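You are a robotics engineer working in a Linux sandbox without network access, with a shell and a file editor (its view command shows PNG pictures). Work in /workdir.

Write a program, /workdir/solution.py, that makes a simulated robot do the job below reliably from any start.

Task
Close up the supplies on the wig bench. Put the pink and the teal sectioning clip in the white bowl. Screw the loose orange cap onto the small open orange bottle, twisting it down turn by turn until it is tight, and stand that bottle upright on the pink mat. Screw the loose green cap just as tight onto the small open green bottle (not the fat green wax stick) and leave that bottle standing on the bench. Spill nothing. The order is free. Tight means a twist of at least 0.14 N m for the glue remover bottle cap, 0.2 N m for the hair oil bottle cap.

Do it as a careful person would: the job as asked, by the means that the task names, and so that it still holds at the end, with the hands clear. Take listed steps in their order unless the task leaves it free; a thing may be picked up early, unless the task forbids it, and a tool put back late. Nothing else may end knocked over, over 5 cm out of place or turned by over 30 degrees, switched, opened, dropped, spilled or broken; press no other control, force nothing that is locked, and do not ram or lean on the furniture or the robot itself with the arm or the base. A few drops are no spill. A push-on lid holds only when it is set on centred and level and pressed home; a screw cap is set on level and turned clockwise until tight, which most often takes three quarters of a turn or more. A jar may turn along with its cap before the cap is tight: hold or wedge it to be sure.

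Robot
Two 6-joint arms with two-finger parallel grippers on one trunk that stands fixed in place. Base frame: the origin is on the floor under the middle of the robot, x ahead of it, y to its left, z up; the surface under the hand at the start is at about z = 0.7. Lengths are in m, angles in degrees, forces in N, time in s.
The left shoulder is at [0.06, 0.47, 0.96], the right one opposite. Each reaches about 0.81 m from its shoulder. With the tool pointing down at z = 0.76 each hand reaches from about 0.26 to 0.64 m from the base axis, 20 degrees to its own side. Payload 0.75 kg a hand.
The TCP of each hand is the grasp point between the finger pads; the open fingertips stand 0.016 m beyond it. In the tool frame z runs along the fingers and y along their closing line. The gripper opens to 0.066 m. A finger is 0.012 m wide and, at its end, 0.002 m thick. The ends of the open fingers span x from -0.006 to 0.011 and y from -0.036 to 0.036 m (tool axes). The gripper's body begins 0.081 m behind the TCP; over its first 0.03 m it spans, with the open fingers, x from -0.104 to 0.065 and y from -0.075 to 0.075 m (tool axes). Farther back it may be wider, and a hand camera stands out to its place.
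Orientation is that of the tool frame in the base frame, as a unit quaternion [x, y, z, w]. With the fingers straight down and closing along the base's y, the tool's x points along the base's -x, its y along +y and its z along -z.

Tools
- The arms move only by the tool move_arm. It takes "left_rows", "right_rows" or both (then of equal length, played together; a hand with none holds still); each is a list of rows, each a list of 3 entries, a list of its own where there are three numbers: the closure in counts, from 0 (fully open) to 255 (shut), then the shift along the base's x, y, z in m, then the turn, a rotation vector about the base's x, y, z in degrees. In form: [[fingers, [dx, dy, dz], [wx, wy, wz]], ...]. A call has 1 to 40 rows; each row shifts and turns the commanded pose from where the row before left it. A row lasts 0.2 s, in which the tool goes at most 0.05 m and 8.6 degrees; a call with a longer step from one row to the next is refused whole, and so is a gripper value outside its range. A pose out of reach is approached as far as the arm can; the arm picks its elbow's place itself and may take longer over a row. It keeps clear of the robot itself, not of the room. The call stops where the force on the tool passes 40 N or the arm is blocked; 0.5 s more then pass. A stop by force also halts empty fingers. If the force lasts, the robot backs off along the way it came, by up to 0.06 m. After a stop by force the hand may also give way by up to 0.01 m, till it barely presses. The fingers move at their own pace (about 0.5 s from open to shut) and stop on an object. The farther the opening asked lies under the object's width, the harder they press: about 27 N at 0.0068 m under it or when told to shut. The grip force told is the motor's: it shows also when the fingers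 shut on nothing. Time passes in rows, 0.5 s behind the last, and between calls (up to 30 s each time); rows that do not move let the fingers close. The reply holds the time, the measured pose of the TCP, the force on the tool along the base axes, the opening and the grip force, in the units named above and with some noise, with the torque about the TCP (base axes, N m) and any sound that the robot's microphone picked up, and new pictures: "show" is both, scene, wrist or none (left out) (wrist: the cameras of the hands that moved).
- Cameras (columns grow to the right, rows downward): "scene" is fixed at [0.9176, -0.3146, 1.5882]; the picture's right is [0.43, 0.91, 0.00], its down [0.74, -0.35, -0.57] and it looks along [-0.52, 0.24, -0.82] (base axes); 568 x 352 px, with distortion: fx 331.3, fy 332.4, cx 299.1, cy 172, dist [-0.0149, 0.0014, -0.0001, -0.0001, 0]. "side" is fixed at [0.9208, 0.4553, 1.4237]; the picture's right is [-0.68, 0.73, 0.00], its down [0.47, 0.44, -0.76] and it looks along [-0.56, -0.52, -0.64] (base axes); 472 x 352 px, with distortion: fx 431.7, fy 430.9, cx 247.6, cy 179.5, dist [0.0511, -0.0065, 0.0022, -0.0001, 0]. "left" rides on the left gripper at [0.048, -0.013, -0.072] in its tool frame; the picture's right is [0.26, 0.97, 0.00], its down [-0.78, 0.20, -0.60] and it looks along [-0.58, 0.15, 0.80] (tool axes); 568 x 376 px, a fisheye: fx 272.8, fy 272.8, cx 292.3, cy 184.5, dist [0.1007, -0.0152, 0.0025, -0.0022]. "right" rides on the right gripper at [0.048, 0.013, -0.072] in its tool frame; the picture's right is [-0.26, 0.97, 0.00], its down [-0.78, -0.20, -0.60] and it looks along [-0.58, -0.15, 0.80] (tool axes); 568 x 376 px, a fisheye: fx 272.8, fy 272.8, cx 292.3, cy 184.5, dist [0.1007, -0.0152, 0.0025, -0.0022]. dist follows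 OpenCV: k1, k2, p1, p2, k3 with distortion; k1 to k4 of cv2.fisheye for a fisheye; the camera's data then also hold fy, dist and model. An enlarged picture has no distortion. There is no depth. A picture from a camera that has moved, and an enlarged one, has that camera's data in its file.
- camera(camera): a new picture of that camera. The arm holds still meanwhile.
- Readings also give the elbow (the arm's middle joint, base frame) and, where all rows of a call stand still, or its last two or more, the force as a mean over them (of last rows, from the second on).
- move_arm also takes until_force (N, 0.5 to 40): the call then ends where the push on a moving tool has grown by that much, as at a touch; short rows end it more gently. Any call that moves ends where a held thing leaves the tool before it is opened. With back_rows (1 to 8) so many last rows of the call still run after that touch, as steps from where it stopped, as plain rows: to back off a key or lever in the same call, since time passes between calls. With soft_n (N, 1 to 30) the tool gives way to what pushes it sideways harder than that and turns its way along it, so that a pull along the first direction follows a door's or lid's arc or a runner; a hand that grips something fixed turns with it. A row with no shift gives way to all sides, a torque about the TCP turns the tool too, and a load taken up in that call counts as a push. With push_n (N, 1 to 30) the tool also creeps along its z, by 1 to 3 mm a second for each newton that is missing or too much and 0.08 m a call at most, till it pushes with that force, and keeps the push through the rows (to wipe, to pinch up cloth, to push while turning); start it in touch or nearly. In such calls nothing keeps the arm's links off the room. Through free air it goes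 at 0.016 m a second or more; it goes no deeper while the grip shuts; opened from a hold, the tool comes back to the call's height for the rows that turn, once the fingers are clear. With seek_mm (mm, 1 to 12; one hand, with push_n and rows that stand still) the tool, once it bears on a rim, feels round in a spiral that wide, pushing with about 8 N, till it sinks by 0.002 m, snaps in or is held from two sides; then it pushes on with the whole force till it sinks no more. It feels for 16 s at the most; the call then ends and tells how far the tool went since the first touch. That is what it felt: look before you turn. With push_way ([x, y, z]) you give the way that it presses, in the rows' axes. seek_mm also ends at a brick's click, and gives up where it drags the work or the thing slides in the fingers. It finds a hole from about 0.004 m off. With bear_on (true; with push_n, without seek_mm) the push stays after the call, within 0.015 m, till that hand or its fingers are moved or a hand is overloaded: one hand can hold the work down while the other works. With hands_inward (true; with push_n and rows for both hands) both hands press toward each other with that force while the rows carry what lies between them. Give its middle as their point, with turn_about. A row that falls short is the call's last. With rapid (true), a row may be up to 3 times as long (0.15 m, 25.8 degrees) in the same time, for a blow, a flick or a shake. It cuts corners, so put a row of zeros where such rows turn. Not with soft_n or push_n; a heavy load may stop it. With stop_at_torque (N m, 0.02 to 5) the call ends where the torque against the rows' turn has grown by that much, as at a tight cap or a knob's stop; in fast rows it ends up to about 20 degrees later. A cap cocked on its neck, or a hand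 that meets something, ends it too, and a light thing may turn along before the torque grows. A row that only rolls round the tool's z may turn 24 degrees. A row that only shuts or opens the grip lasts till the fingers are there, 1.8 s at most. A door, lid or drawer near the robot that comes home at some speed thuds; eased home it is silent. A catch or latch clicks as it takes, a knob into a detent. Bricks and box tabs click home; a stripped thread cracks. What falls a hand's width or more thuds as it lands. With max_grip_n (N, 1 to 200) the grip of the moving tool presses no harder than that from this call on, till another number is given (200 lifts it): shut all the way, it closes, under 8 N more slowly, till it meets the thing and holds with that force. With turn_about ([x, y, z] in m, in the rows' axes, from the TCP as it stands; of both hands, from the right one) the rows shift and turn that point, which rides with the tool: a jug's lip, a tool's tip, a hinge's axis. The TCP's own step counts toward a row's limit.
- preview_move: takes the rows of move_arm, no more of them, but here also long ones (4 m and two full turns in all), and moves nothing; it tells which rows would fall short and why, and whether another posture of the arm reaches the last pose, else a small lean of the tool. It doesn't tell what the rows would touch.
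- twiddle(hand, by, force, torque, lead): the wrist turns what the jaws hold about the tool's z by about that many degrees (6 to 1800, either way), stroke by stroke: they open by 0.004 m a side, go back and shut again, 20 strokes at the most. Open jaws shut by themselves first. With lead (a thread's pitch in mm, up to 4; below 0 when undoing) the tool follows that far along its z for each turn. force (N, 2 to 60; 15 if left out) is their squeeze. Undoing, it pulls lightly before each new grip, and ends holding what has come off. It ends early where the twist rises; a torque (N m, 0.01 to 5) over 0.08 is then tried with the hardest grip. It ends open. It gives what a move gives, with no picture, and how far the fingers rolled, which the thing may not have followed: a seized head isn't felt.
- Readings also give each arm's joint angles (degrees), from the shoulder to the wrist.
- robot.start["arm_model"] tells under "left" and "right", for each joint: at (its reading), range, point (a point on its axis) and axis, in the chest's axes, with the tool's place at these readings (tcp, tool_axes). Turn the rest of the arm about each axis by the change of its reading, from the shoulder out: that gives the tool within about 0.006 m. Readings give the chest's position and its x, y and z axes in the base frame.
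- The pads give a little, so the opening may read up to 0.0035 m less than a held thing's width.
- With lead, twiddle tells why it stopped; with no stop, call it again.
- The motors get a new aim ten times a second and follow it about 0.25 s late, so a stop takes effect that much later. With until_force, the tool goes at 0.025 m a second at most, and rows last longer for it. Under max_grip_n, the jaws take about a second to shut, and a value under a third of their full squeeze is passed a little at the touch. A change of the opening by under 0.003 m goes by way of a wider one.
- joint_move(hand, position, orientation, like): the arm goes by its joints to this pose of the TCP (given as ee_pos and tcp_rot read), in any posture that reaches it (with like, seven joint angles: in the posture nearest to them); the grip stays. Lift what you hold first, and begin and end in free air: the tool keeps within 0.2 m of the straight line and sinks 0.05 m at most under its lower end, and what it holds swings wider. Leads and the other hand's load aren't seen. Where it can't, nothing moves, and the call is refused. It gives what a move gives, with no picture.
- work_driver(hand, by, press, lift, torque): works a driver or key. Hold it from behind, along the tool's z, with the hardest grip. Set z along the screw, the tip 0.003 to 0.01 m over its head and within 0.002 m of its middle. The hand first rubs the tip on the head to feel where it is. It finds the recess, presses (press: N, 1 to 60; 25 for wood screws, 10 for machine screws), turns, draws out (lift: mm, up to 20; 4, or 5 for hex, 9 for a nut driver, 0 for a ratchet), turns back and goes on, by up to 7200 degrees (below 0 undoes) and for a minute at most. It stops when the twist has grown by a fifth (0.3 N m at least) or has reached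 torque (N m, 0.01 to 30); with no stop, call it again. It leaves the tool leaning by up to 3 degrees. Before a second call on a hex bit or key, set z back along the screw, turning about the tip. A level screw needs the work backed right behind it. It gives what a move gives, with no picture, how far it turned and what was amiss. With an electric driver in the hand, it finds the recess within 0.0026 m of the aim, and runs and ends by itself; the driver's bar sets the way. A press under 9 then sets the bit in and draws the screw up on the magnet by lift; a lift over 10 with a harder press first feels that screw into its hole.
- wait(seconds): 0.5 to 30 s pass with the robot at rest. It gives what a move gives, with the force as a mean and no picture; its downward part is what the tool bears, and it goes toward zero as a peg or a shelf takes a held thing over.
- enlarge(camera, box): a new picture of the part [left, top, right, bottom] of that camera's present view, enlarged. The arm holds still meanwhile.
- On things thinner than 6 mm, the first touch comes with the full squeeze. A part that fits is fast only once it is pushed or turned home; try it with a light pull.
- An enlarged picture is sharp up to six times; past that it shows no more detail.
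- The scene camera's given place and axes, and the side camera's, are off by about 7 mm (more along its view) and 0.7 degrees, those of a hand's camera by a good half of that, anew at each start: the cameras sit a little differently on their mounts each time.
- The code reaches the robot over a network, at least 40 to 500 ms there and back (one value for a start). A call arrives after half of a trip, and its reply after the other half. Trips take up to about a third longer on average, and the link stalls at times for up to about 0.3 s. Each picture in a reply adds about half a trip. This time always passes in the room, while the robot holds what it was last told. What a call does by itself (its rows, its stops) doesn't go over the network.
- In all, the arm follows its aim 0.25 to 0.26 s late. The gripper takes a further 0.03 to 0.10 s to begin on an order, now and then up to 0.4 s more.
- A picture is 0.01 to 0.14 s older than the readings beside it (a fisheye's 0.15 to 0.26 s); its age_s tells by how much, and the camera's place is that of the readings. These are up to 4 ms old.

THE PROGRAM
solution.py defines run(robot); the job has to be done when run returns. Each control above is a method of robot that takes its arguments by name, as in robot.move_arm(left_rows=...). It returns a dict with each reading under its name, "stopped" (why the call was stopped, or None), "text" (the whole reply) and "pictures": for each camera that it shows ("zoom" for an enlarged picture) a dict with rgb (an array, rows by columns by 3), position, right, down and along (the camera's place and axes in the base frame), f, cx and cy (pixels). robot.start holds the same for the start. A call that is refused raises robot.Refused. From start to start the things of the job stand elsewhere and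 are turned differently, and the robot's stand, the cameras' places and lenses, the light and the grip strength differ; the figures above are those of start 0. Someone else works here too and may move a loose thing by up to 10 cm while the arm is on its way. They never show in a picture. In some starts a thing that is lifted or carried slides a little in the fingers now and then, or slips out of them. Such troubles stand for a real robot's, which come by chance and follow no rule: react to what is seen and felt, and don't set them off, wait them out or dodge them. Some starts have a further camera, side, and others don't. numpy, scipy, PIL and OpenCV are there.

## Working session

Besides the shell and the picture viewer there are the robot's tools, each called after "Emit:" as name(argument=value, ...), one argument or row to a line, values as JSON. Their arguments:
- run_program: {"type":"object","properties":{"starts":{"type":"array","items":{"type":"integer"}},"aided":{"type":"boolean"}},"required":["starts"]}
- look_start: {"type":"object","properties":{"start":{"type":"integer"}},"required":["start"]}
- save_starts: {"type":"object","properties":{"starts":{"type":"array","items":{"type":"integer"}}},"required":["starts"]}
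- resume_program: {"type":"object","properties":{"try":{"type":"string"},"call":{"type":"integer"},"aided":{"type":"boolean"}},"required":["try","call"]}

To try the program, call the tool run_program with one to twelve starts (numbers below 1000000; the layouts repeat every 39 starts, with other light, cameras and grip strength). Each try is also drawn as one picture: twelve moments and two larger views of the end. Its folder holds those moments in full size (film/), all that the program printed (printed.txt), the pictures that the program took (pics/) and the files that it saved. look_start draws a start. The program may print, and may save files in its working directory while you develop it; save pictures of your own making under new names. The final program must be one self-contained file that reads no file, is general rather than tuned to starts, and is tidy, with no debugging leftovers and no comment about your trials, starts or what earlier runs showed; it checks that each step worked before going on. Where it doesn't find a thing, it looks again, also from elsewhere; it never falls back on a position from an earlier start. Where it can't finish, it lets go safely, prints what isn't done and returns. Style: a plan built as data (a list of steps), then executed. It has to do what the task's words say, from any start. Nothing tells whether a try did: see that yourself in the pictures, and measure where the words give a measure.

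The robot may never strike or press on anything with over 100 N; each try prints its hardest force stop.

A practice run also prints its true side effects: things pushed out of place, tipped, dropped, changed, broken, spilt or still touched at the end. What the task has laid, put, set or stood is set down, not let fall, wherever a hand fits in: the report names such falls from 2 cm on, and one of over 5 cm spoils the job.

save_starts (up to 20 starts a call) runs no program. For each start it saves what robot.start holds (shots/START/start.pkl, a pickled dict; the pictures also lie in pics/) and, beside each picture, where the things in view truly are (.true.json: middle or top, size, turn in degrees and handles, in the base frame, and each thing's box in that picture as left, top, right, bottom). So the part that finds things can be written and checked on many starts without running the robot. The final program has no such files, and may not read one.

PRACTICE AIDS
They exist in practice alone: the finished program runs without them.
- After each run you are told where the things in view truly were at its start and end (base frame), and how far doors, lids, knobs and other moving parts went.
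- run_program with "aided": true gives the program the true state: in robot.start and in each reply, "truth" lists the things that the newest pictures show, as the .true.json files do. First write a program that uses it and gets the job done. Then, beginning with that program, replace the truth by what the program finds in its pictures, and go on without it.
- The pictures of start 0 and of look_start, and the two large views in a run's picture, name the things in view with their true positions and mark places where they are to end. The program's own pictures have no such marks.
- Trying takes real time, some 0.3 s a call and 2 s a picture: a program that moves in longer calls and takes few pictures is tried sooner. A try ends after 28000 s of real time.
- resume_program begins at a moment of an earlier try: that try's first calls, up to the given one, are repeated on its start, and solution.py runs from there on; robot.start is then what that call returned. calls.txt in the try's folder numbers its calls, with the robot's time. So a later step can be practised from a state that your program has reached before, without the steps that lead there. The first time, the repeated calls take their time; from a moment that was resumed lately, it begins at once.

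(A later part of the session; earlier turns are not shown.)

```bash
cd /workdir; cat src/10_base.py src/20_view.py src/30_bench.py
```

```text
"""Close up the supplies on the wig bench.

The job is built as a list of steps (make_plan) and then executed (run). The scene camera gives a
map of the bench top. Every picture of a hand camera is matched against that map, which tells where
the hand truly is; things are found by colour and measured by their outlines.
"""
import copy
import itertools
import re
from dataclasses import dataclass, replace
from typing import Callable

import cv2
import numpy as np
from scipy.optimize import least_squares
from scipy.spatial import cKDTree
from scipy.spatial.transform import Rotation

BENCH = 0.70
UP = np.array([0.0, 0.0, 1.0])

CAP_RADIUS, CAP_BORE, CAP_HEIGHT = 0.012, 0.0099, 0.016
BOTTLE_RADIUS, BOTTLE_HEIGHT = 0.0172, 0.093
LABEL_BOTTOM, LABEL_TOP = 0.009, 0.0562
COLLAR_RADIUS, COLLAR_HEIGHT = 0.0117, 0.0767
NECK_RADIUS, NECK_FOOT, MOUTH_RADIUS = 0.0096, 0.0782, 0.0079
BOWL_RADIUS, BOWL_FOOT_RADIUS, BOWL_HEIGHT = 0.0655, 0.047, 0.057
CLIP_BACK_WIDTH, CLIP_HINGE = 0.013, np.array([-0.02, 0, 0])
# From a clip's handle to its tip: the place along it, the height of its back and the width of its underside.
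CLIP_SECTIONS = [(-0.055, 0.0216, 0.014), (-0.026, 0.013, 0.0146), (-0.008, 0.013, 0.015), (0.0246, 0.0092, 0.011),
                 (0.0553, 0.0034, 0.0082)]
MAT_HEIGHT = 0.003
SEATED, SCREWED = 0.0835, 0.081  # height of the cap's rim on the bottle

FULL_OPENING = 0.066
FINGERTIP = 0.016


class Trouble(Exception):
    """A step did not work out; it may be tried again."""


# ---------------------------------------------------------------- geometry

def turn(vector):
    """Rotation matrix of a rotation vector in degrees."""
    return Rotation.from_rotvec(vector, degrees=True).as_matrix()


def turn_of(matrix):
    return Rotation.from_matrix(matrix).as_rotvec(degrees=True)


def about_y(angle):
    c, s = np.cos(np.radians(angle)), np.sin(np.radians(angle))
    return np.array([[c, 0, s], [0, 1, 0], [-s, 0, c]])


def about_z(angle):
    c, s = np.cos(np.radians(angle)), np.sin(np.radians(angle))
    return np.array([[c, -s, 0], [s, c, 0], [0, 0, 1]])


def heading(angle):
    """Level unit vector(s) at an angle in degrees."""
    a = np.radians(angle)
    return np.stack([np.cos(a), np.sin(a), np.zeros_like(a)], -1)


def bearing(vector):
    return np.degrees(np.arctan2(vector[..., 1], vector[..., 0]))


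def wrap(angle, period=360.0):
    return (angle + period / 2) % period - period / 2


def norm(vector):
    return np.linalg.norm(vector, axis=-1)


def unit(vector):
    return vector / (norm(vector)[..., None] + 1e-12)


def apart(a, b):
    """Distance seen from above."""
    return norm((a - b)[..., :2])


def over(point, height):
    """The point at that height over the bench."""
    return np.array([point[0], point[1], BENCH + height])


def tilt_of(axis):
    return np.degrees(np.arccos(np.clip(axis[2], -1, 1)))


def first(entry):
    return entry[0]


def lattice(*axes):
    return np.array(list(itertools.product(*axes)), float)


def span(half, step):
    return np.arange(-half, half + step / 2, step)


def ring(radius, heights, angles=range(0, 360, 30)):
    return np.array([radius * heading(float(angle)) + height * UP for angle in angles for height in heights])


def filled(corners):
    """Points all through the convex body with these corners."""
    starts, ends = np.triu_indices(len(corners), 1)
    return np.linspace(corners[starts], corners[ends], 7).reshape(-1, 3)


@dataclass(eq=False)
class Pose:
    p: np.ndarray
    R: np.ndarray

    def __matmul__(self, other):
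        return Pose(self.p + self.R @ other.p, self.R @ other.R)

    def __call__(self, points):
        return self.p + np.asarray(points) @ self.R.T

    def inverse(self):
        return Pose(-self.R.T @ self.p, self.R.T)

    def shifted(self, shift):
        return Pose(self.p + shift, self.R)

    def nudged(self, change):
        """Shifted by change[:3] (mm) and turned by change[3:] (degrees)."""
        return Pose(self.p + change[:3] / 1000, turn(change[3:]) @ self.R)

    def change_to(self, other):
        return np.r_[1000 * (other.p - self.p), turn_of(other.R @ self.R.T)]

    def along(self, distance):
        """Shifted along its own z."""
        return self.shifted(distance * self.R[:, 2])

    def rolled(self, angle):
        """Turned about its own z."""
        return Pose(self.p, self.R @ about_z(angle))


def upright(point, yaw=0.0):
    return Pose(np.array(point, float), about_z(yaw))


# ---------------------------------------------------------------- pictures

WOOD_CHROMA = np.array([0.13, -0.11], np.float32)
# Hue angle, its tolerance and the least saturation, in the plane of log(R/G) and log(B/G).
HUES = {"orange": (298, 18, 0.38), "green": (214, 18, 0.19), "teal": (178, 17, 0.16), "pink": (27, 22, 0.22)}


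def blur(image, sigma):
    return cv2.GaussianBlur(image, (0, 0), sigma)


def shrink(image, factor):
    return image if factor == 1 else cv2.resize(image, None, fx=1 / factor, fy=1 / factor, interpolation=cv2.INTER_AREA)


def erode(mask, size):
    return cv2.erode(mask.astype(np.uint8), np.ones((size, size), np.uint8)) > 0


def dilate(mask, size):
    return ~erode(mask == 0, size)


def opened(mask, size):
    return cv2.morphologyEx(mask.astype(np.uint8), cv2.MORPH_OPEN, np.ones((size, size), np.uint8))


def patches(mask):
    """Numbers the connected patches of a mask from 1 on."""
    return cv2.connectedComponents(mask.astype(np.uint8))[1]


def pick(image, pixels):
    """The image's values at fractional pixels; zero outside it."""
    flat = pixels.reshape(-1, 2).astype(np.float32)
    padded = np.resize(flat, (len(flat) // 512 + 1, 512, 2))
    values = cv2.remap(image, padded, None, cv2.INTER_LINEAR)
    return values.reshape((-1,) + image.shape[2:])[:len(flat)].reshape(pixels.shape[:-1] + image.shape[2:])


class View:
    """A picture with its camera. `free` is 1 where the robot does not hide the scene."""

    def __init__(self, picture, camera=None):
        self.camera = camera
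        axes = np.array([picture["right"], picture["down"], picture["along"]], float).T
        self.pose = Pose(np.array(picture["position"], float), Rotation.from_matrix(axes).as_matrix())
        self.focal = np.array([picture["f"], picture.get("fy", picture["f"])])
        self.centre = np.array([picture["cx"], picture["cy"]])
        self.model, self.dist = picture.get("model"), picture.get("dist")
        self.rgb = np.asarray(picture["rgb"])
        red, green, blue = cv2.split(np.log(blur(self.rgb.astype(np.float32), 0.6) + 20))
        self.tones = cv2.merge([(red + green + blue) / 3, red - green, blue - green])
        self.wood = np.array([5.0, *WOOD_CHROMA], np.float32)
        self.free = np.zeros(self.rgb.shape[:2], np.float32)
        self.free[2:-2, 2:-2] = 1
        if self.model == "fisheye":
            rows, columns = np.indices(self.free.shape)
            self.free[np.hypot(columns - self.centre[0], rows - self.centre[1]) > 1.15 * self.focal[0]] = 0

    def project(self, points):
        local = (points - self.pose.p) @ self.pose.R
        k = self.dist
        if self.model == "fisheye":
            radius = np.hypot(local[..., 0], local[..., 1]) + 1e-12
            angle = np.minimum(np.arctan2(radius, local[..., 2]), 1.5)
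            flat = local[..., :2] * (angle * np.polyval([*k[::-1], 1], angle ** 2) / radius)[..., None]
        else:
            flat = np.clip(local[..., :2] / np.maximum(local[..., 2:], 1e-3), -20, 20)
            if k is not None:
                x, y = flat[..., 0], flat[..., 1]
                square = np.minimum(x * x + y * y, 2)
                gain = np.polyval([k[4], k[1], k[0], 1], square)
                flat = np.stack([x * gain + 2 * k[2] * x * y + k[3] * (square + 2 * x * x),
                                 y * gain + 2 * k[3] * x * y + k[2] * (square + 2 * y * y)], -1)
        return flat * self.focal + self.centre

    def scale(self, point):
        """Pixels per metre at that point."""
        return self.focal[0] / norm(point - self.pose.p)

    def sees(self, points):
        return pick(self.free, self.project(points)) > 0.99

    def hide(self, points, margin=0.0):
        """Marks the convex body round these points as hiding the scene."""
        points = points[(points - self.pose.p) @ self.pose.R[:, 2] > 0.005]
        if len(points) > 2:
            hull = cv2.convexHull(np.round(self.project(points)).astype(np.int32))
            cv2.fillConvexPoly(self.free, hull, 0)
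            cv2.polylines(self.free, [hull], True, 0, 1 + int(2 * margin * self.scale(points.mean(0))))

    def without(self, things, margin=0.003):
        view = copy.copy(self)
        view.free = self.free.copy()
        for thing in things:
            view.hide(thing.points(), margin)
        return view

    def unmasked(self):
        view = copy.copy(self)
        view.free = np.pad(np.ones_like(self.free[2:-2, 2:-2]), 2)
        return view

    def strength(self, colour):
        """How much of that colour each pixel has."""
        light = self.tones[..., 0] - self.wood[0]
        if colour in ("light", "dark"):
            return light if colour == "light" else -light
        chroma = self.tones[..., 1:] - self.wood[1:] + WOOD_CHROMA
        along, across = (chroma @ heading(HUES[colour][0] + a)[:2].astype(np.float32) for a in (0, 90))
        return np.maximum(along - 0.5 * np.abs(across), 0)

    def mask(self, colour):
        """1 where a pixel has that colour, else 0."""
        light = self.tones[..., 0] - self.wood[0]
        chroma = self.tones[..., 1:] - self.wood[1:] + WOOD_CHROMA
        if colour == "white":
            found = (norm(chroma) < 0.1) & (light > -0.15)
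        elif colour == "wood":
            found = (norm(chroma - WOOD_CHROMA) < 0.085) & (light > -0.5)
        elif colour == "plain":
            found = self.mask("white") + self.mask("wood") > 0
        else:
            hue, tolerance, saturation = HUES[colour]
            found = (np.abs(wrap(bearing(chroma) - hue)) < tolerance) & (norm(chroma) > saturation)
        return found.astype(np.float32)


# ---------------------------------------------------------------- outlines
# An outline is a list of (points, tangents, outward directions, colour inside), in the thing's frame.

def arc(radius, height, angles, colour, outward=None):
    radial = heading(angles)
    out = radial if outward is None else np.broadcast_to(outward, radial.shape)
    return radius * radial + height * UP, heading(angles + 90), out, colour


def segment(start, end, outward, colour, count=10):
    points = np.linspace(start, end, count)
    return points, np.broadcast_to(unit(points[-1] - points[0]), points.shape), \
        np.broadcast_to(outward, points.shape), colour


def flanks(radius, bottom, top, eye, colour):
    """The two sides of an upright cylinder as the eye sees them."""
    half = np.degrees(np.arccos(min(radius / norm(eye[:2]), 1)))
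    sides = heading(bearing(eye) + np.array([-half, half]))
    return [segment(radius * side + bottom * UP, radius * side + top * UP, side, colour) for side in sides]


def cap_outline(colour, eye):
    near, around = bearing(eye) + np.linspace(-75, 75, 21), np.arange(0.0, 360, 12)
    return [arc(CAP_RADIUS - 0.0003, CAP_HEIGHT - 0.0002, near + (180 if eye[2] > CAP_HEIGHT else 0), colour, UP),
            *flanks(CAP_RADIUS, 0.001, CAP_HEIGHT - 0.001, eye, colour),
            arc(CAP_RADIUS, 0, near + (0 if eye[2] > 0 else 180), colour, -UP),
            *([arc(CAP_BORE, 0, around, "light", -heading(around))] if eye[2] < 0 else [])]


def body_outline(colour, eye):
    near = bearing(eye) + np.linspace(-60, 60, 17)
    return [arc(BOTTLE_RADIUS, LABEL_BOTTOM, near, colour, -UP), arc(BOTTLE_RADIUS, LABEL_TOP, near, colour, UP),
            *flanks(BOTTLE_RADIUS, LABEL_BOTTOM + 0.003, LABEL_TOP - 0.008, eye, colour),
            arc(COLLAR_RADIUS, COLLAR_HEIGHT, bearing(eye) + np.linspace(-75, 75, 17), colour,
                UP if eye[2] < COLLAR_HEIGHT else -UP)]


def bottle_outline(colour, eye):
    near, around = bearing(eye) + np.linspace(-75, 75, 17), np.arange(0.0, 360, 12)
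    if eye[2] < COLLAR_HEIGHT:
        return body_outline(colour, eye) + [arc(NECK_RADIUS, BOTTLE_HEIGHT, near, "light", UP)]
    return body_outline(colour, eye) + [arc(NECK_RADIUS, NECK_FOOT, near, colour, UP),
                                        arc(MOUTH_RADIUS, BOTTLE_HEIGHT, around, "light", -heading(around))]


def closed_outline(colour, eye):
    cap = cap_outline(colour, eye - SCREWED * UP)
    return body_outline(colour, eye) + [(points + SCREWED * UP, *rest) for points, *rest in cap[:3]]


def bowl_outline(colour, eye):
    return [arc(BOWL_RADIUS, BOWL_HEIGHT - 0.0005, np.arange(0.0, 360, 5), "light")]


def clip_corners(side):
    """The upper and the lower edge of one side of a clip."""
    x, height, width = np.transpose(CLIP_SECTIONS)
    return np.c_[x, np.full_like(x, side * CLIP_BACK_WIDTH / 2), height], np.c_[x, side * width / 2, np.zeros_like(x)]


def clip_outline(colour, eye):
    parts = []
    for side in (-1, 1):
        upper, lower = clip_corners(side)
        spread = [side * (edge - eye)[:, 1:2] / (eye - edge)[:, 2:] for edge in (upper, lower)]
        rim = np.where(spread[0] > spread[1], upper, lower)
        parts += [segment(start, end, [0, side, 0], colour, 5) for start, end in zip(rim, rim[1:])]
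    for index, end in ((0, -1), (-1, 1)):
        x, _, z = (upper if end * (upper[index, 0] - eye[0]) > 0 else lower)[index]
        parts.append(segment([x, -0.004, z], [x, 0.004, z], [end, 0, 0], colour, 6))
    return parts


FINGER_EDGES = [((0.0094, 0.0031, 0.0135), (0.0131, 0.0099, -0.0040), (1, 0, 0)),
                ((0.0070, -0.0005, 0.0158), (0.0, -0.0005, 0.0158), (0, -1, 0)),
                ((-0.0014, -0.0002, 0.0135), (-0.0098, 0.0021, -0.0100), (0, -1, 0))]


def finger_outline(colour, eye):
    """The ends of the fully open fingers."""
    inner = np.array([0, FULL_OPENING / 2, 0])
    return [segment((start + inner) * side, (end + inner) * side, outward * side, colour)
            for start, end, outward in np.array(FINGER_EDGES) for side in ([1, 1, 1], [1, -1, 1])]


def find_edges(view, outline, pose, reach, channels):
    """For each visible outline point: the point, the edge's pixel near it, its normal and its contrast."""
    found = []
    for points, tangents, outward, colour in outline:
        if colour not in channels:
            channels[colour] = blur(view.strength(colour), 0.8)
        pixels = view.project(pose(points))
        normals = unit(view.project(pose(points + 1e-4 * tangents)) - pixels)[:, ::-1] * [1, -1]
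        normals *= np.sign(((view.project(pose(points + 1e-4 * outward)) - pixels) * normals).sum(1))[:, None]
        half = max(reach * view.scale(pose.p), 2.5)
        steps = span(half, 0.25)
        line = pixels[:, None] + steps[:, None] * normals[:, None]
        inside, outside = (pick(channels[colour], line + side * normals[:, None]) for side in (-1.5, 1.5))
        fall = inside - outside
        best = (fall * (1 - 0.4 * (steps / half) ** 2)).argmax(1)
        index = np.arange(len(points))
        seen = pick(view.free, pixels) > 0.99
        found.append([part[seen] for part in (points, line[index, best], normals, fall[index, best])])
    return [np.concatenate(part) for part in zip(*found)]


def search_outline(view, outline, pose, leeway):
    """The shift (mm), within twice the leeway, that gives the outline the most contrast."""
    shares = lattice(*[np.linspace(-1, 1, 2 * int(way) + 1) * (way >= 1) for way in leeway])
    shifts, contrast = 2 * shares * leeway, np.zeros(len(shares))
    for points, _, outward, colour in outline:
        channel = blur(view.strength(colour), max(0.0005 * view.scale(pose.p), 0.8))
        inner, outer = (view.project(pose(points + side * outward) + shifts[:, None] / 1000) for side in (-0.0012, 0.0012))
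        fall = np.clip(pick(channel, inner) - pick(channel, outer), -0.3, 0.3)
        contrast += (fall * pick(view.free, outer) * view.sees(pose(points))).sum(1)
    return shifts[np.argmax(contrast * (1 - 0.1 * norm(shares) ** 2))]


def fit_outline(view, outline, colour, pose, leeway, tolerance=0.0006):
    """Moves the pose, within its leeway (mm and degrees), till the outline lies on the picture's edges.

    The edges may all lie a little outside or inside. Returns the pose and the share of the outline found.
    """
    leeway, channels, support = np.maximum(leeway, 1e-3), {}, 0.0
    shift = search_outline(view, outline(colour, pose.inverse()(view.pose.p)), pose, leeway[:3])
    slack = max(tolerance / 2 * view.scale(pose.p), 0.6)
    x = np.r_[shift / leeway[:3], np.zeros(4)]
    for share in (1, 0.6, 0.35, 0.2, 0.2):
        now = pose.nudged(x[:6] * leeway)
        points, edges, normals, contrast = find_edges(
            view, outline(colour, now.inverse()(view.pose.p)), now, 0.004 * share, channels)
        weight = np.clip((contrast - 0.02) / 0.05, 0, 1)
        if weight.sum() < 8:
            return pose, 0.0

        def misses(y):
            return ((view.project(pose.nudged(y[:6] * leeway)(points)) - edges) * normals).sum(1) / slack + 0.3 * y[6]

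        for softness in (6, 3, 1.5) if share > 0.5 else (2, 1):
            trust = 0.5 * np.sqrt(weight / (1 + (misses(x) / softness / max(1, 4 * share)) ** 2))
            x = least_squares(lambda y: np.r_[trust * misses(y), y], x, method="lm", max_nfev=30).x
        support = np.mean(weight * (np.abs(misses(x)) < 2))
    return pose.nudged(x[:6] * leeway), support


# ---------------------------------------------------------------- the bench map

CELL = 0.0015
LEVELS = (8, 4, 2, 1)
TALLEST = 0.13
TRUNK_FRONT, TRUNK_TOP, TRUNK_MARGIN = 0.161, 0.821, 0.017


def texture(tones, valid):
    """Band-passed tones of even contrast."""
    weight = valid.astype(np.float32)[..., None]
    fine, coarse = (blur(tones * weight, s) / (blur(weight, s)[..., None] + 1e-4) for s in (1.2, 3.6))
    band = (fine - coarse) * weight
    power = blur((band * band).sum(2), 3.6) / (blur(weight, 3.6) + 1e-4)
    return band / np.sqrt(power + 1.5e-5)[..., None]


class Bench:
    """The bench top as seen from above: its texture, its extent, and what lies and stands on it."""

    def __init__(self):
        x, y = np.meshgrid(0.11 + CELL * np.arange(544), -0.84 + CELL * np.arange(1120), indexing="ij")
        points = np.dstack([x, y, np.full_like(x, BENCH)]).astype(np.float32)
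        self.points = {level: shrink(points, level) for level in LEVELS}
        self.total = {level: np.zeros_like(self.points[level]) for level in LEVELS}
        self.weight = {level: np.zeros_like(self.points[level][..., :1]) for level in LEVELS}
        self.ground = self.points[4]
        self.heights = np.full(self.ground.shape[:2], TALLEST, np.float32)
        self.top = np.zeros(self.heights.shape, np.uint8)
        self.votes = {name: np.zeros_like(self.heights) for name in ("all", "plain", "pink", "cord")}

    def flatten(self, view, level, window):
        """The view's tones on a window of the map, and where they are valid."""
        finer = max(level // 2, 1)
        points = self.points[finer][tuple(slice(a // finer, b // finer) for a, b in window)]
        pixels = view.project(points).astype(np.float32)
        steep = apart(points, view.pose.p) < 3 * (view.pose.p[2] - BENCH)
        tones, free = (cv2.remap(image, pixels, None, cv2.INTER_LINEAR) for image in (view.tones, view.free))
        return shrink(tones, level // finer), shrink(free * steep, level // finer) > 0.99

    def window(self, view):
        """The rows and columns of the map that the view shows, or None."""
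        whole = [(0, size) for size in self.points[1].shape[:2]]
        cells = np.argwhere(self.flatten(view, 8, whole)[1]) * 8
        if len(cells) < 30:
            return None
        return [(max(low - 16, 0), min(high + 24, size)) for low, high, (_, size) in zip(cells.min(0), cells.max(0), whole)]

    def wood_tone(self, view, middle):
        points = self.ground[(apart(self.ground, middle) < 0.3) & view.sees(self.ground)]
        tones = pick(view.tones, view.project(points))
        tones = tones[tones[:, 0] > 4.4]
        return np.median(tones, 0) if len(tones) > 100 else view.wood

    def add(self, view):
        """Takes the view's texture into the map; bare wood counts most."""
        window = self.window(view)
        for level in LEVELS if window else ():
            tones, valid = self.flatten(view, level, window)
            wooden = (norm(tones[..., 1:] - view.wood[1:]) < 0.06) & (np.abs(tones[..., 0] - view.wood[0]) < 0.3)
            weight = (valid * (0.2 + blur(wooden.astype(np.float32), 3) ** 2))[..., None]
            part = tuple(slice(a // level, b // level) for a, b in window)
            self.total[level][part] += weight * texture(tones, valid)
            self.weight[level][part] += weight

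    def register(self, view):
        """Corrects the view's pose by matching it to the map. Returns the share and the points that match."""
        window, start, share, matched = self.window(view), view.pose, 0.0, None
        prior = np.diag(1 / np.square([20, 20, 20, 4, 4, 4]))
        for level, rounds in zip(LEVELS, (7, 4, 4, 3) if window else ()):
            part = tuple(slice(a // level, b // level) for a, b in window)
            known = self.weight[level][part][..., 0] > 0
            mapped = self.total[level][part] / (self.weight[level][part] + 1e-6)
            mapped /= np.sqrt(blur((mapped ** 2).sum(2), 4) + 0.05)[..., None]
            for _ in range(rounds):
                tones, valid = self.flatten(view, level, window)
                valid &= known
                shown = texture(tones, valid)
                both, old, new = (blur(a.sum(2) * valid, 4) for a in (mapped * shown, mapped ** 2, shown ** 2))
                alike = np.clip(both / np.sqrt(old * new + 1e-4) + (0.5 if level == 8 else 0), 0, 1)
                weight = (alike if level == 8 else alike ** 2 / (1.1 - alike)) * erode(valid, 5) / 60
                used = weight > 3e-4
                rays = (self.points[level][part][used] - view.pose.p)[:, None]
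                dx, dy = (slope[used] for slope in np.gradient((mapped + shown) / 2, CELL * level, axis=(0, 1)))
                shift = np.stack([dx, dy, -(dx * rays[..., 0] + dy * rays[..., 1]) / rays[..., 2]], -1)
                jacobian = np.concatenate([shift / 1000, np.radians(np.cross(rays, shift))], -1).reshape(-1, 6)
                weighted = jacobian.T * np.repeat(weight[used], 3)
                so_far = start.change_to(view.pose)
                view.pose = view.pose.nudged(np.linalg.solve(
                    weighted @ jacobian + prior, weighted @ (shown - mapped)[used].ravel() - prior @ so_far))
            share = np.sum(valid & (alike > 0.6)) / max(valid.sum(), 3000)
            matched = self.points[level][part][erode(valid & (alike > 0.5), 21)]
        return share, matched

    def extend(self, points):
        """Notes that these points lie on the bench top, which is convex."""
        cells = np.r_[np.argwhere(self.top)[:, ::-1], self.cells(points)].astype(np.int32)
        if len(cells):
            cv2.fillConvexPoly(self.top, cv2.convexHull(cells), 1)

    def learn(self, view, things):
        """Notes what else than these things the view shows. What it looks through, to wood or mat, is free."""
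        view = view.without(things)
        clear = erode((view.mask("wood") + opened(view.mask("pink"), 15)) * view.free, 3).astype(np.float32)
        for height in np.arange(0, TALLEST, 0.01):
            unsure = self.heights > height
            through = pick(clear, view.project(self.ground[unsure] + (height + 0.003) * UP)) > 0.99
            self.heights[unsure] = np.where(through, height, self.heights[unsure])
        for thing in things:
            self.heights[apart(self.ground, thing.pose.p) < thing.shape.radius + 0.025] = 0
        pixels = view.project(self.points[2] + 0.003 * UP)
        seen = shrink(pick(view.free, pixels), 2) > 0.99
        seen &= apart(self.ground, view.pose.p) < 1.7 * (view.pose.p[2] - BENCH)
        weight = seen / np.maximum(norm(self.ground - view.pose.p), 0.2) ** 2
        lines = cv2.morphologyEx(pick(view.strength("dark"), pixels), cv2.MORPH_TOPHAT, np.ones((5, 5), np.uint8))
        lines = (lines > 0.3) & erode(pick(view.free, pixels) > 0.99, 3)
        shares = {"all": np.ones_like(lines), "cord": dilate(lines, 3),
                  **{colour: pick(view.mask(colour), pixels) for colour in ("plain", "pink")}}
        for name, votes in self.votes.items():
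            votes += weight * shrink(shares[name].astype(np.float32), 2) - 0.2 * seen * votes

    def cells(self, points):
        """Where points lie on `ground`, as pixels."""
        return (points - self.ground[0, 0])[..., 1::-1] / (4 * CELL)

    def corded(self):
        return self.votes["cord"] > 0.35 * self.votes["all"]

    def covered(self):
        return (self.votes["plain"] < 0.6 * self.votes["all"]) | self.corded()

    def tall_points(self):
        tall = np.where(self.ground[..., 0] < TRUNK_FRONT + TRUNK_MARGIN, TALLEST, self.heights * opened(self.heights > 0.025, 2))
        return np.concatenate([self.ground[tall > height] + height * UP for height in np.arange(0.005, TALLEST, 0.02)])

    def low_points(self):
        return self.ground[self.covered()] + 0.003 * UP

    def depth(self, region):
        """How far each cell lies inside the region."""
        return 4 * CELL * cv2.distanceTransform(np.pad(region, 1).astype(np.uint8), cv2.DIST_L2, 5)[1:-1, 1:-1]

    def bare(self):
        """For each cell, the radius of the bare bench round it."""
        return np.minimum(self.depth(~self.covered()), self.depth(self.top) - 0.01)

    def mat(self):
        """For each cell, how far it lies inside the mat, the largest pink patch."""
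        depth = self.depth(self.votes["pink"] > 0.5 * self.votes["all"])
        labels = patches(depth > 0.026)
        return depth * (labels == 1 + np.bincount(labels.ravel(), minlength=2)[1:].argmax())
```

```bash
cd /workdir; cat src/35_things.py src/40_arm.py
```

```text
# ---------------------------------------------------------------- the things

@dataclass(eq=False)
class Shape:
    """A kind of thing. Its frame has the origin in the middle of the underside; a clip's x runs to its tip.

    probes are groups of (points, colour or None for its own, wanted) that tell it in a picture; for
    round things their x points to the camera. balls (x, y, z, radius) stand for it when it is carried.
    """
    name: str
    outline: Callable
    points: np.ndarray
    probes: list
    balls: np.ndarray = None
    width: float = 0.0
    opening: float = FULL_OPENING
    tolerance: float = 0.0007

    def __post_init__(self):
        self.radius, self.height = norm(self.points[:, :2]).max(), self.points[:, 2].max()


CAP = Shape(
    "cap", cap_outline, ring(CAP_RADIUS, (0, CAP_HEIGHT / 2, CAP_HEIGHT)),
    [(np.r_[ring(0.007, [CAP_HEIGHT], range(0, 360, 60)), ring(0.009, [0.007], (-40, 0, 40))], None, True),
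     (ring(0.019, [0], (-40, 0, 40)), None, False),
     (ring(0.019, [CAP_HEIGHT + 0.003], (140, 180, 220)), None, False),
     *[(ring(0.019, [0.008], (side * 65, side * 90, side * 115)), None, False) for side in (-1, 1)],
     (np.r_[ring(0.026, [0], range(-90, 91, 30)), ring(0.026, [CAP_HEIGHT], range(90, 271, 30))], "plain", True)],
    balls=np.array([[0, 0, 0.008, 0.014]]), width=2 * CAP_RADIUS, opening=0.044)
BOTTLE = Shape(
    "bottle", bottle_outline, np.r_[ring(BOTTLE_RADIUS, np.linspace(0, 0.068, 6)), CAP.points + SCREWED * UP],
    [(ring(BOTTLE_RADIUS - 0.002, (0.018, 0.028, 0.038, 0.047), (-40, 0, 40)), None, True),
     (ring(BOTTLE_RADIUS - 0.002, [0.066], (-50, -17, 17, 50)), "white", True),
     (np.r_[ring(0.025, (0.015, 0.04), (-90, 90)), ring(0.023, [0], (-45, 0, 45))], None, False),
     (ring(0.012, (0.106, 0.116), (120, 180, 240)), None, False)],
    balls=lattice([0], [0], (0.014, 0.036, 0.058, 0.08), [0.019]), width=2 * BOTTLE_RADIUS, opening=0.06)
CLOSED_BOTTLE, BOTTLE_BODY = replace(BOTTLE, outline=closed_outline), replace(BOTTLE, outline=body_outline)
BOWL = Shape(
    "bowl", bowl_outline,
    np.concatenate([ring(radius, [height], range(0, 360, 10))
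                    for radius, height in np.linspace((BOWL_FOOT_RADIUS, 0), (BOWL_RADIUS, BOWL_HEIGHT), 5)]),
    [(np.r_[ring(0.056, [BOWL_HEIGHT], range(0, 360, 20)), ring(0.03, [0.04], range(0, 360, 60))], None, True),
     (ring(0.075, [BOWL_HEIGHT], range(80, 281, 20)), None, False),
     (ring(0.085, [0], range(-60, 61, 20)), "wood", True)],
    tolerance=0.0018)
CLIP = Shape(
    "clip", clip_outline, filled(np.concatenate([*clip_corners(-1), *clip_corners(1)])),
    [*[(lattice(np.linspace(0, end * 0.048, 7), [0], [0.009]), None, True) for end in (-1, 1)],
     *[(lattice(span(0.048, 0.016), [side * 0.024], [0.008]), None, False) for side in (-1, 1)],
     *[(lattice((end * 0.075, end * 0.087), [0], [0.008]), None, False) for end in (-1, 1)],
     (lattice(span(0.048, 0.024), (-0.028, 0.028), [0.008]), "plain", True)],
    balls=lattice(span(0.045, 0.015), [0], [0.009], [0.013]), width=0.015, opening=0.027, tolerance=0.0009)


@dataclass(eq=False)
class Thing:
    colour: str
    shape: Shape
    pose: Pose = None  # None till it is found
    base: "Thing" = None  # what it has been put in or on
    home: Pose = None  # where it was first seen

    def __str__(self):
        return f"the {self.colour} {self.shape.name}"

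    def points(self):
        return self.pose(self.shape.points)

    def drop(self):
        """Notes that it is to be looked for on the bench under its last place."""
        self.pose, self.base = upright(over(self.pose.p, 0), bearing(self.pose.R[:, 0])), None

    def candidates(self, views, spots):
        """The likeliest places for it among the spots, as (score, pose), the best first."""
        colours = {colour or self.colour for _, colour, _ in self.shape.probes}
        masks = [{colour: view.mask(colour) for colour in colours} for view in views]
        middle = spots + self.shape.probes[0][0][0, 2] * UP
        hints = sum(pick(mask[self.colour] * view.free, view.project(middle)) for view, mask in zip(views, masks))
        spots = spots[hints > 0.3 * np.maximum(sum(view.sees(middle) for view in views), 1)]
        yaws = np.arange(0.0, 180, 5) if self.shape is CLIP else np.zeros(1)
        spots, yaws = np.repeat(spots, len(yaws), 0), np.tile(yaws, len(spots))
        scores = np.ones(len(spots))
        for local, colour, wanted in self.shape.probes:
            hits, seen = 0.0, 0.0
            for view, mask in zip(views, masks):
                angles = (yaws if self.shape is CLIP else bearing(view.pose.p - spots))[:, None]
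                pixels = view.project(spots[:, None] + local[:, :1] * heading(angles)
                                      + local[:, 1:2] * heading(angles + 90) + local[:, 2:] * UP)
                free, coloured = pick(view.free, pixels), pick(mask[colour or self.colour], pixels)
                hits, seen = hits + free * (coloured if wanted else 1 - coloured), seen + free
            scores *= ((hits + (0.025 if wanted else 0.04)) / (seen + 0.05)).mean(1) ** (0.6 if colour else 1)
            spots, yaws, scores = (part[scores > 0.15] for part in (spots, yaws, scores))
        found = []
        while len(scores) and len(found) < 3:
            best = scores.argmax()
            found.append((scores[best], upright(spots[best], yaws[best])))
            others = (apart(spots, spots[best]) > 0.06) & (scores > 0.5 * found[0][0])
            spots, yaws, scores = (part[others] for part in (spots, yaws, scores))
        return found

    def fit(self, view, pose, leeway, doubt=0.2):
        """Its pose in the view, near the given one, and the share of its outline found.

        A clip is taken to lie the other way round if that fits better by `doubt`.
        """
        if self.shape is not CLIP:
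            return fit_outline(view, self.shape.outline, self.colour, pose, leeway, self.shape.tolerance)
        same, reverse = (fit_outline(view, CLIP.outline, self.colour, start, (*leeway[:3], 0, 0, 6), CLIP.tolerance)
                         for start in (pose, pose.rolled(180)))
        return reverse if reverse[1] > same[1] + doubt else same

    def overflow(self, view, pose):
        """The share of the patch of its colour that lies outside it in this pose."""
        outside = view.unmasked().without([replace(self, pose=pose)], 0.002).free > 0
        labels = patches(view.mask(self.colour))
        patch = np.isin(labels, labels[~outside]) & (labels > 0)
        return np.sum(patch & outside) / max(patch.sum(), 1)

    def cord_in(self, view):
        """The points round it, in its own frame, at which the view shows a cord: dark, grey and long."""
        steps = span(0.09, 0.001)
        points = lattice(steps, steps, [0.004]).reshape(len(steps), -1, 3)
        pixels = view.project(self.pose(points))
        seen = pick(view.free, pixels) > 0.99
        levels = np.log(pick(blur(view.rgb.astype(np.float32), 1.5), pixels) + 3)
        red, green, blue = np.moveaxis(levels - np.median(levels[seen], 0), -1, 0)
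        grey = (blue - red > 0.25 + 0.25 * green) & (blue - red < 0.6) & (np.abs(red + blue - 2 * green) < 0.25)
        cord = opened(erode(dilate(seen & grey & (green < -0.42), 5), 5), 3)
        labels = patches(dilate(cord, 5)) * cord
        cord = np.isin(labels, labels[gaps(points, CLIP_FOOT) > 0.02]) & (labels > 0)
        return points[::3, ::3][cord[::3, ::3]]


# ---------------------------------------------------------------- the arms

UPPER_ARM, FOREARM, HAND, CRANK = 0.30585, 0.3, 0.19974, 11.227
JOINT_LOW = np.array([-170, -100, 20, -170, -100, -172])
JOINT_HIGH = np.array([170, 68, 172, 170, 122, 172])
FINGER_CORNERS = np.array([[-0.004, 0, 0.017], [0.011, 0, 0.017], [-0.004, 0.004, 0.017], [0.011, 0.004, 0.017],
                           [-0.03, 0, -0.06], [0.024, 0, -0.06], [-0.03, 0.04, -0.06], [0.024, 0.04, -0.06],
                           [0.02, 0.024, -0.03]])
FINGER_BALLS = np.array([[0.003, 0.001, 0.011, 0.006], [0.003, 0.004, 0, 0.008], [0.002, 0.008, -0.015, 0.013],
                         [0, 0.013, -0.032, 0.018], [-0.003, 0.02, -0.055, 0.026]])
HAND_BALLS = np.array([[0.048, 0.01, -0.08, 0.022], [0, 0.055, -0.1, 0.025], [0, 0.02, -0.1, 0.03]])
WRIST_BALLS = np.array([[-0.08, 0, -0.11, 0.03], [0, 0, -0.14, 0.04], [0, 0, -0.2, 0.04]])
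TRAVEL_HEIGHT, STEADYING_HEIGHT = 0.16, 0.058
SHORTFALL = re.compile(r"out of reach.*?row (\d+).*?short by ([\d.]+) m and ([\d.]+) degrees")
# The likely size of an arm's flaws: six joint offsets, three sags, and the shift (mm) and turn of the map.
FLAW_SIZES = np.array([1.5, 1.5, 1.5, 3, 3, 3, 0.7, 0.7, 0.5, 10, 10, 3, 0.2, 0.2, 0.7])
SIGHTING_ERROR = np.array([1.5, 1.5, 1.2, 0.3, 0.3, 0.3])


def tool_axes(yaw, lean=0.0, roll=0.0):
    """Fingers down, then swung by `lean` toward the heading `yaw`, then rolled about themselves."""
    return about_z(yaw) @ about_y(180 - lean) @ about_z(roll)


def between(start, end, count):
    """Poses on the straight way from start to end, without the start."""
    change = start.change_to(end)
    return [start.nudged(change * share) for share in np.arange(1, count + 1) / count]


def strides(start, end, shift, angle):
    """How many steps it takes from start to end, with no more than that shift and that angle in each."""
    return int(max(norm(end.p - start.p) / shift, norm(turn_of(end.R @ start.R.T)) / angle)) + 1


def traced(poses, shift=0.015, angle=8):
    """The way through these poses in short steps."""
    steps = poses[:1]
    for start, end in zip(poses, poses[1:]):
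        steps += between(start, end, strides(start, end, shift, angle))
    return steps


def sideways(tool):
    return tool.R[2, 2] > -0.3


def hand_balls(opening):
    """Balls (x, y, z, radius) in the tool frame that make up a hand."""
    half = np.r_[FINGER_BALLS + [0, opening / 2, 0, 0], HAND_BALLS]
    return np.r_[half, half * [1, -1, 1, 1], WRIST_BALLS]


OPEN_HAND = hand_balls(FULL_OPENING)


def placed(balls, pose):
    return np.c_[pose(balls[:, :3]), balls[:, 3]]


def surfaces(balls):
    """Points on each of the balls."""
    return balls[:, None, :3] + balls[:, None, 3:] * unit(lattice(*[(-1, 0, 1)] * 3))


def levers(joints):
    """How far the upper arm, the forearm and the hand each stand out."""
    return np.sin(np.radians(np.cumsum(joints[[1, 2, 4]]) + [CRANK, 0, 0])) * [UPPER_ARM, FOREARM, HAND]


def joint_errors(joints, flaws):
    """How far each joint truly lies from its reading."""
    elbow, wrist, tip = levers(joints)
    return flaws[:6] + [0, flaws[6] * (3 * elbow + 2 * wrist + tip), flaws[7] * (3 * wrist + 1.5 * tip), 0, flaws[8] * 5 * tip, 0]


def joint_lags(joints):
    """How far each joint trails its command when it goes down and when it goes up."""
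    elbow, wrist, tip = levers(joints)
    return np.array([[-0.15, -1.55 - 5 * elbow, -0.8 + 2 * tip, -0.2, -0.25 - 2 * tip, -0.2],
                     [0.15, 0.6 - 1.9 * (elbow + wrist + tip), 0.15 + tip, 0.2, 0.25 - tip, 0.2]])


class Arm:
    """One arm. Poses are those on the bench map unless they are called motor poses."""

    def __init__(self, link, side):
        self.link, self.side = link, side
        self.mirror = -1 if side == "left" else 1
        self.shoulder = np.array([0.06, -0.47 * self.mirror, 0.96])
        self.flaws, self.sightings, self.footing = np.zeros(len(FLAW_SIZES)), [], upright(np.zeros(3))
        self.aim = self.reading()
        self.trim = np.zeros((2, 6))
        self.opening = FULL_OPENING
        self.mount = None  # the camera in the tool frame
        self.held, self.load = None, None  # the carried thing, and its pose in the tool frame

    def read(self, name):
        return np.array(self.link.readings[f"{self.side}_{name}"])

    def reading(self):
        return Pose(self.read("ee_pos"), Rotation.from_quat(self.read("tcp_rot")).as_matrix())

    def azimuth(self, point):
        return bearing(point - self.shoulder)

    def pose(self):
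        joints = self.inverse(self.reading())
        return self.footing @ self.forward(joints + joint_errors(joints, self.flaws))

    def joints(self, pose):
        """The joint readings at which the tool truly has this pose."""
        joints = self.inverse(self.footing.inverse() @ pose)
        return joints - joint_errors(joints - self.flaws[:6], self.flaws)

    def found_at(self, pose):
        """Notes where the tool truly is now, and works out the arm's flaws from all such sightings."""
        self.sightings = [(joints, seen) for joints, seen in self.sightings if norm(seen.p - pose.p) > 0.04]
        self.sightings.append((self.inverse(self.reading()), pose))
        pivot = upright([0.45, 0, BENCH])

        def footing(flaws):
            return pivot.nudged(flaws[9:]) @ pivot.inverse()

        def misses(flaws):
            base = footing(flaws)
            return np.array([seen.change_to(base @ self.forward(joints + joint_errors(joints, flaws))) / SIGHTING_ERROR
                             for joints, seen in self.sightings])

        for softness in (8, 3, 2):
            trust = 1 / np.hypot(1, norm(misses(self.flaws)) / softness)[:, None]
            self.flaws = least_squares(lambda x: np.r_[(trust * misses(x)).ravel(), x / FLAW_SIZES], self.flaws, max_nfev=3).x
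        self.footing = footing(self.flaws)

    def forward(self, joints):
        base = about_z(self.mirror * joints[0])
        upper, fore = base @ about_y(joints[1] + CRANK), base @ about_y(joints[1] + joints[2])
        axes = fore @ about_z(self.mirror * joints[3]) @ about_y(joints[4]) @ about_z(self.mirror * joints[5])
        return Pose(self.shoulder + UPPER_ARM * upper[:, 2] + FOREARM * fore[:, 2] + HAND * axes[:, 2], axes)

    def inverse(self, motor):
        wrist = motor.p - HAND * motor.R[:, 2] - self.shoulder
        reach = norm(wrist)
        raised, dropped = (np.degrees(np.arccos(min((a * a + reach * reach - b * b) / (2 * a * reach), 1)))
                           for a, b in ((UPPER_ARM, FOREARM), (FOREARM, UPPER_ARM)))
        upper, fore = tilt_of(wrist / reach) - raised, tilt_of(wrist / reach) + dropped
        rest = (about_z(bearing(wrist)) @ about_y(fore)).T @ motor.R
        sign = 1 if rest[0, 2] >= 0 else -1
        roll, bend = bearing(sign * rest[:, 2]), sign * tilt_of(rest[:, 2])
        twist = bearing(((about_z(roll) @ about_y(bend)).T @ rest)[:, 0])
        return np.array([self.mirror * bearing(wrist), upper - CRANK, fore - upper + CRANK,
                         self.mirror * roll, bend, self.mirror * twist])

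    def reaches(self, pose, spare=0.0):
        joints = self.joints(pose.shifted(spare * heading(self.azimuth(pose.p))))
        bend = -joints[4] if sideways(pose) else joints[4]
        if bend < 12 or np.any((joints < JOINT_LOW) | (joints > JOINT_HIGH)):
            return False
        x, _, z, radius = placed(OPEN_HAND, self.forward(joints)).T
        clearance = np.hypot(np.maximum(x - TRUNK_FRONT, 0), np.maximum(z - TRUNK_TOP, 0)) - radius
        return clearance.min() > TRUNK_MARGIN + 1.3 * spare

    def way_out(self, tool):
        """Where the fingers are just clear of what they were round, and where the hand is clear of everything."""
        near = tool.along(-0.035)
        rise = max(BENCH + TRAVEL_HEIGHT - near.p[2], 0)
        high = near.shifted(rise * UP) if sideways(tool) else near.along(rise / tool.R[2, 2])
        wrist = high.along(-HAND).p - self.shoulder
        return near, high.shifted(-unit(wrist) * np.clip(norm(wrist) - 0.58, 0, 0.015))

    def strain(self, pose):
        """A cost for a twisted wrist and a stretched arm."""
        joints = self.joints(pose)
        return (0.3 * (joints[5] / 90) ** 2 + 0.3 * (joints[3] / 45) ** 2
                + max(joints[1] - 62, 0) ** 2 / 30 + max(45 - joints[2], 0) ** 2 / 400)

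    def lookout(self, inward, distance=0.33, lean=-10):
        """A pose high over the bench, turned by that angle toward the other arm."""
        yaw = self.mirror * inward
        return Pose(over(self.shoulder + distance * heading(yaw), 0.32), tool_axes(yaw, lean))

    def send(self, aims):
        """Commands these motor poses one after the other, as far as the arm can follow."""
        steps, closure = [self.aim], int(round(255 * (1 - self.opening / FULL_OPENING)))
        for aim in aims:
            steps += between(steps[-1], aim, strides(steps[-1], aim, 0.048, 8.3))
        for index in range(0, len(steps) - 1, 40):
            part = steps[index:index + 41]
            changes = [start.change_to(end) for start, end in zip(part, part[1:])]
            rows = [[closure, (change[:3] / 1000).tolist(), change[3:].tolist()] for change in changes]
            self.aim = part[-1]
            short = SHORTFALL.search(self.move("move_arm", **{f"{self.side}_rows": rows}))
            if short:
                row = int(short[1]) - 1
                sizes = norm(changes[row].reshape(2, 3))
                missing = sizes @ [1000 * float(short[2]), float(short[3])] / (sizes @ sizes + 1e-9)
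                self.aim = part[row].nudged(changes[row] * max(1 - missing, 0))
                return

    def move(self, name, **arguments):
        reply = self.link.call(name, **arguments)
        if self.held:
            self.held.pose = self.pose() @ self.load
        if reply["stopped"]:
            self.aim = self.reading()
            raise Trouble(f"the {self.side} arm {reply['stopped'].split(';')[0]}")
        if self.held and not self.grips(self.held):
            raise Trouble(f"{self.held} has left the fingers")
        return reply["text"]

    def glide(self, goal, speed=0.06, free=True):
        """Goes straight to the goal, leading each joint by its lag. In free air it learns the lags."""
        start, end = self.reading(), self.forward(self.joints(goal))
        count = strides(start, end, 0.2 * speed, 6)
        before = self.inverse(start)
        lag, aims = self.inverse(self.aim) - before, []
        for pose in between(start, end, count):
            joints = self.inverse(pose)
            rising, moving = joints > before, np.abs(joints - before) * count > 0.04
            lag = np.where(moving, np.choose(rising, joint_lags(joints) + self.trim), lag)
            aims.append(self.forward(joints + lag))
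            before = joints
        self.send(aims + aims[-1:])
        if free and norm(self.reading().p - end.p) > 0.014:
            raise Trouble(f"the {self.side} hand met something")
        reached = self.inverse(self.reading())
        for j in np.flatnonzero(moving & (free and not self.bears())):
            self.trim[int(rising[j]), j] += np.clip(joints[j] - reached[j], -0.6, 0.6)
        self.trim = np.clip(self.trim, -0.9, 0.9)

    def bears(self):
        """Whether more pushes up on the hand than the joints' friction accounts for."""
        return self.read("ft_force")[2] > 17

    def rest(self):
        """Takes the lead off the joints, so that they do not creep on."""
        joints = self.inverse(self.reading())
        self.send([self.forward(joints + (joint_lags(joints) + self.trim).mean(0))])

    def is_at(self, goal, tolerance):
        pose = self.pose()
        return norm((pose.p - goal.p) * [1, 1, 0.7]) < tolerance and norm(turn_of(pose.R @ goal.R.T)) < 800 * tolerance

    def settle(self, goal, tolerance=0.0015, speed=0.06):
        for _ in range(6):
            self.glide(goal, speed)
            if self.is_at(goal, tolerance) or self.bears():
                break
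        self.rest()

    def swing(self, goal):
        """Goes by the joints, through free air."""
        joints = self.joints(goal)
        joints += np.choose(joints > self.inverse(self.reading()), joint_lags(joints))
        aim = self.forward(joints)
        self.move("joint_move", hand=self.side, position=aim.p.tolist(), like=np.insert(joints, 2, 0).tolist(),
                  orientation=Rotation.from_matrix(aim.R).as_quat().tolist())
        self.aim, self.trim = aim, np.zeros((2, 6))

    def press(self, depth):
        """Bears down on what is under the hand, by aiming that far below it."""
        self.send([self.aim.shifted(-depth * UP)])

    def twist(self, angle):
        """Rolls the hand clockwise and returns the torque that is read against it."""
        self.send([self.aim.rolled(angle)])
        return -self.read("moment") @ self.reading().R[:, 2]

    def grip(self, opening):
        if opening != self.opening:
            self.opening = opening
            self.send([self.aim])

    def grips(self, thing):
        return -0.005 < self.read("width") - thing.shape.width < 0.002

    def steadied(self):
        """The pose of the bottle that stands on the bench between the fingers."""
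        pose = self.pose() @ self.load
        return upright(pose.along(STEADYING_HEIGHT).p - STEADYING_HEIGHT * UP, bearing(pose.R[:, 0]))

    def fingers(self):
        """Points all through each finger."""
        corners = FINGER_CORNERS + [0, self.read("width") / 2 - 0.0005, 0]
        return [self.pose()(filled(corners * [1, side, 1])) for side in (1, -1)]

    def body(self):
        """Points on each of the balls that make up the arm."""
        pose, elbow = self.pose(), self.read("elbow")
        links = np.r_[np.linspace(self.shoulder, elbow, 7), np.linspace(elbow, pose.along(-HAND).p, 7)]
        return np.r_[surfaces(np.c_[links, np.full(len(links), 0.05)]), pose(surfaces(hand_balls(self.read("width"))))]


class Link:
    """The calls to the robot, and its latest readings."""

    def __init__(self, robot):
        self.robot, self.readings = robot, robot.start

    def call(self, name, **arguments):
        try:
            reply = getattr(self.robot, name)(**arguments)
        except self.robot.Refused as refusal:
            raise Trouble(f"{name} was refused: {refusal}") from refusal
        if "left_ee_pos" in reply:
            self.readings = reply
        return reply
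```

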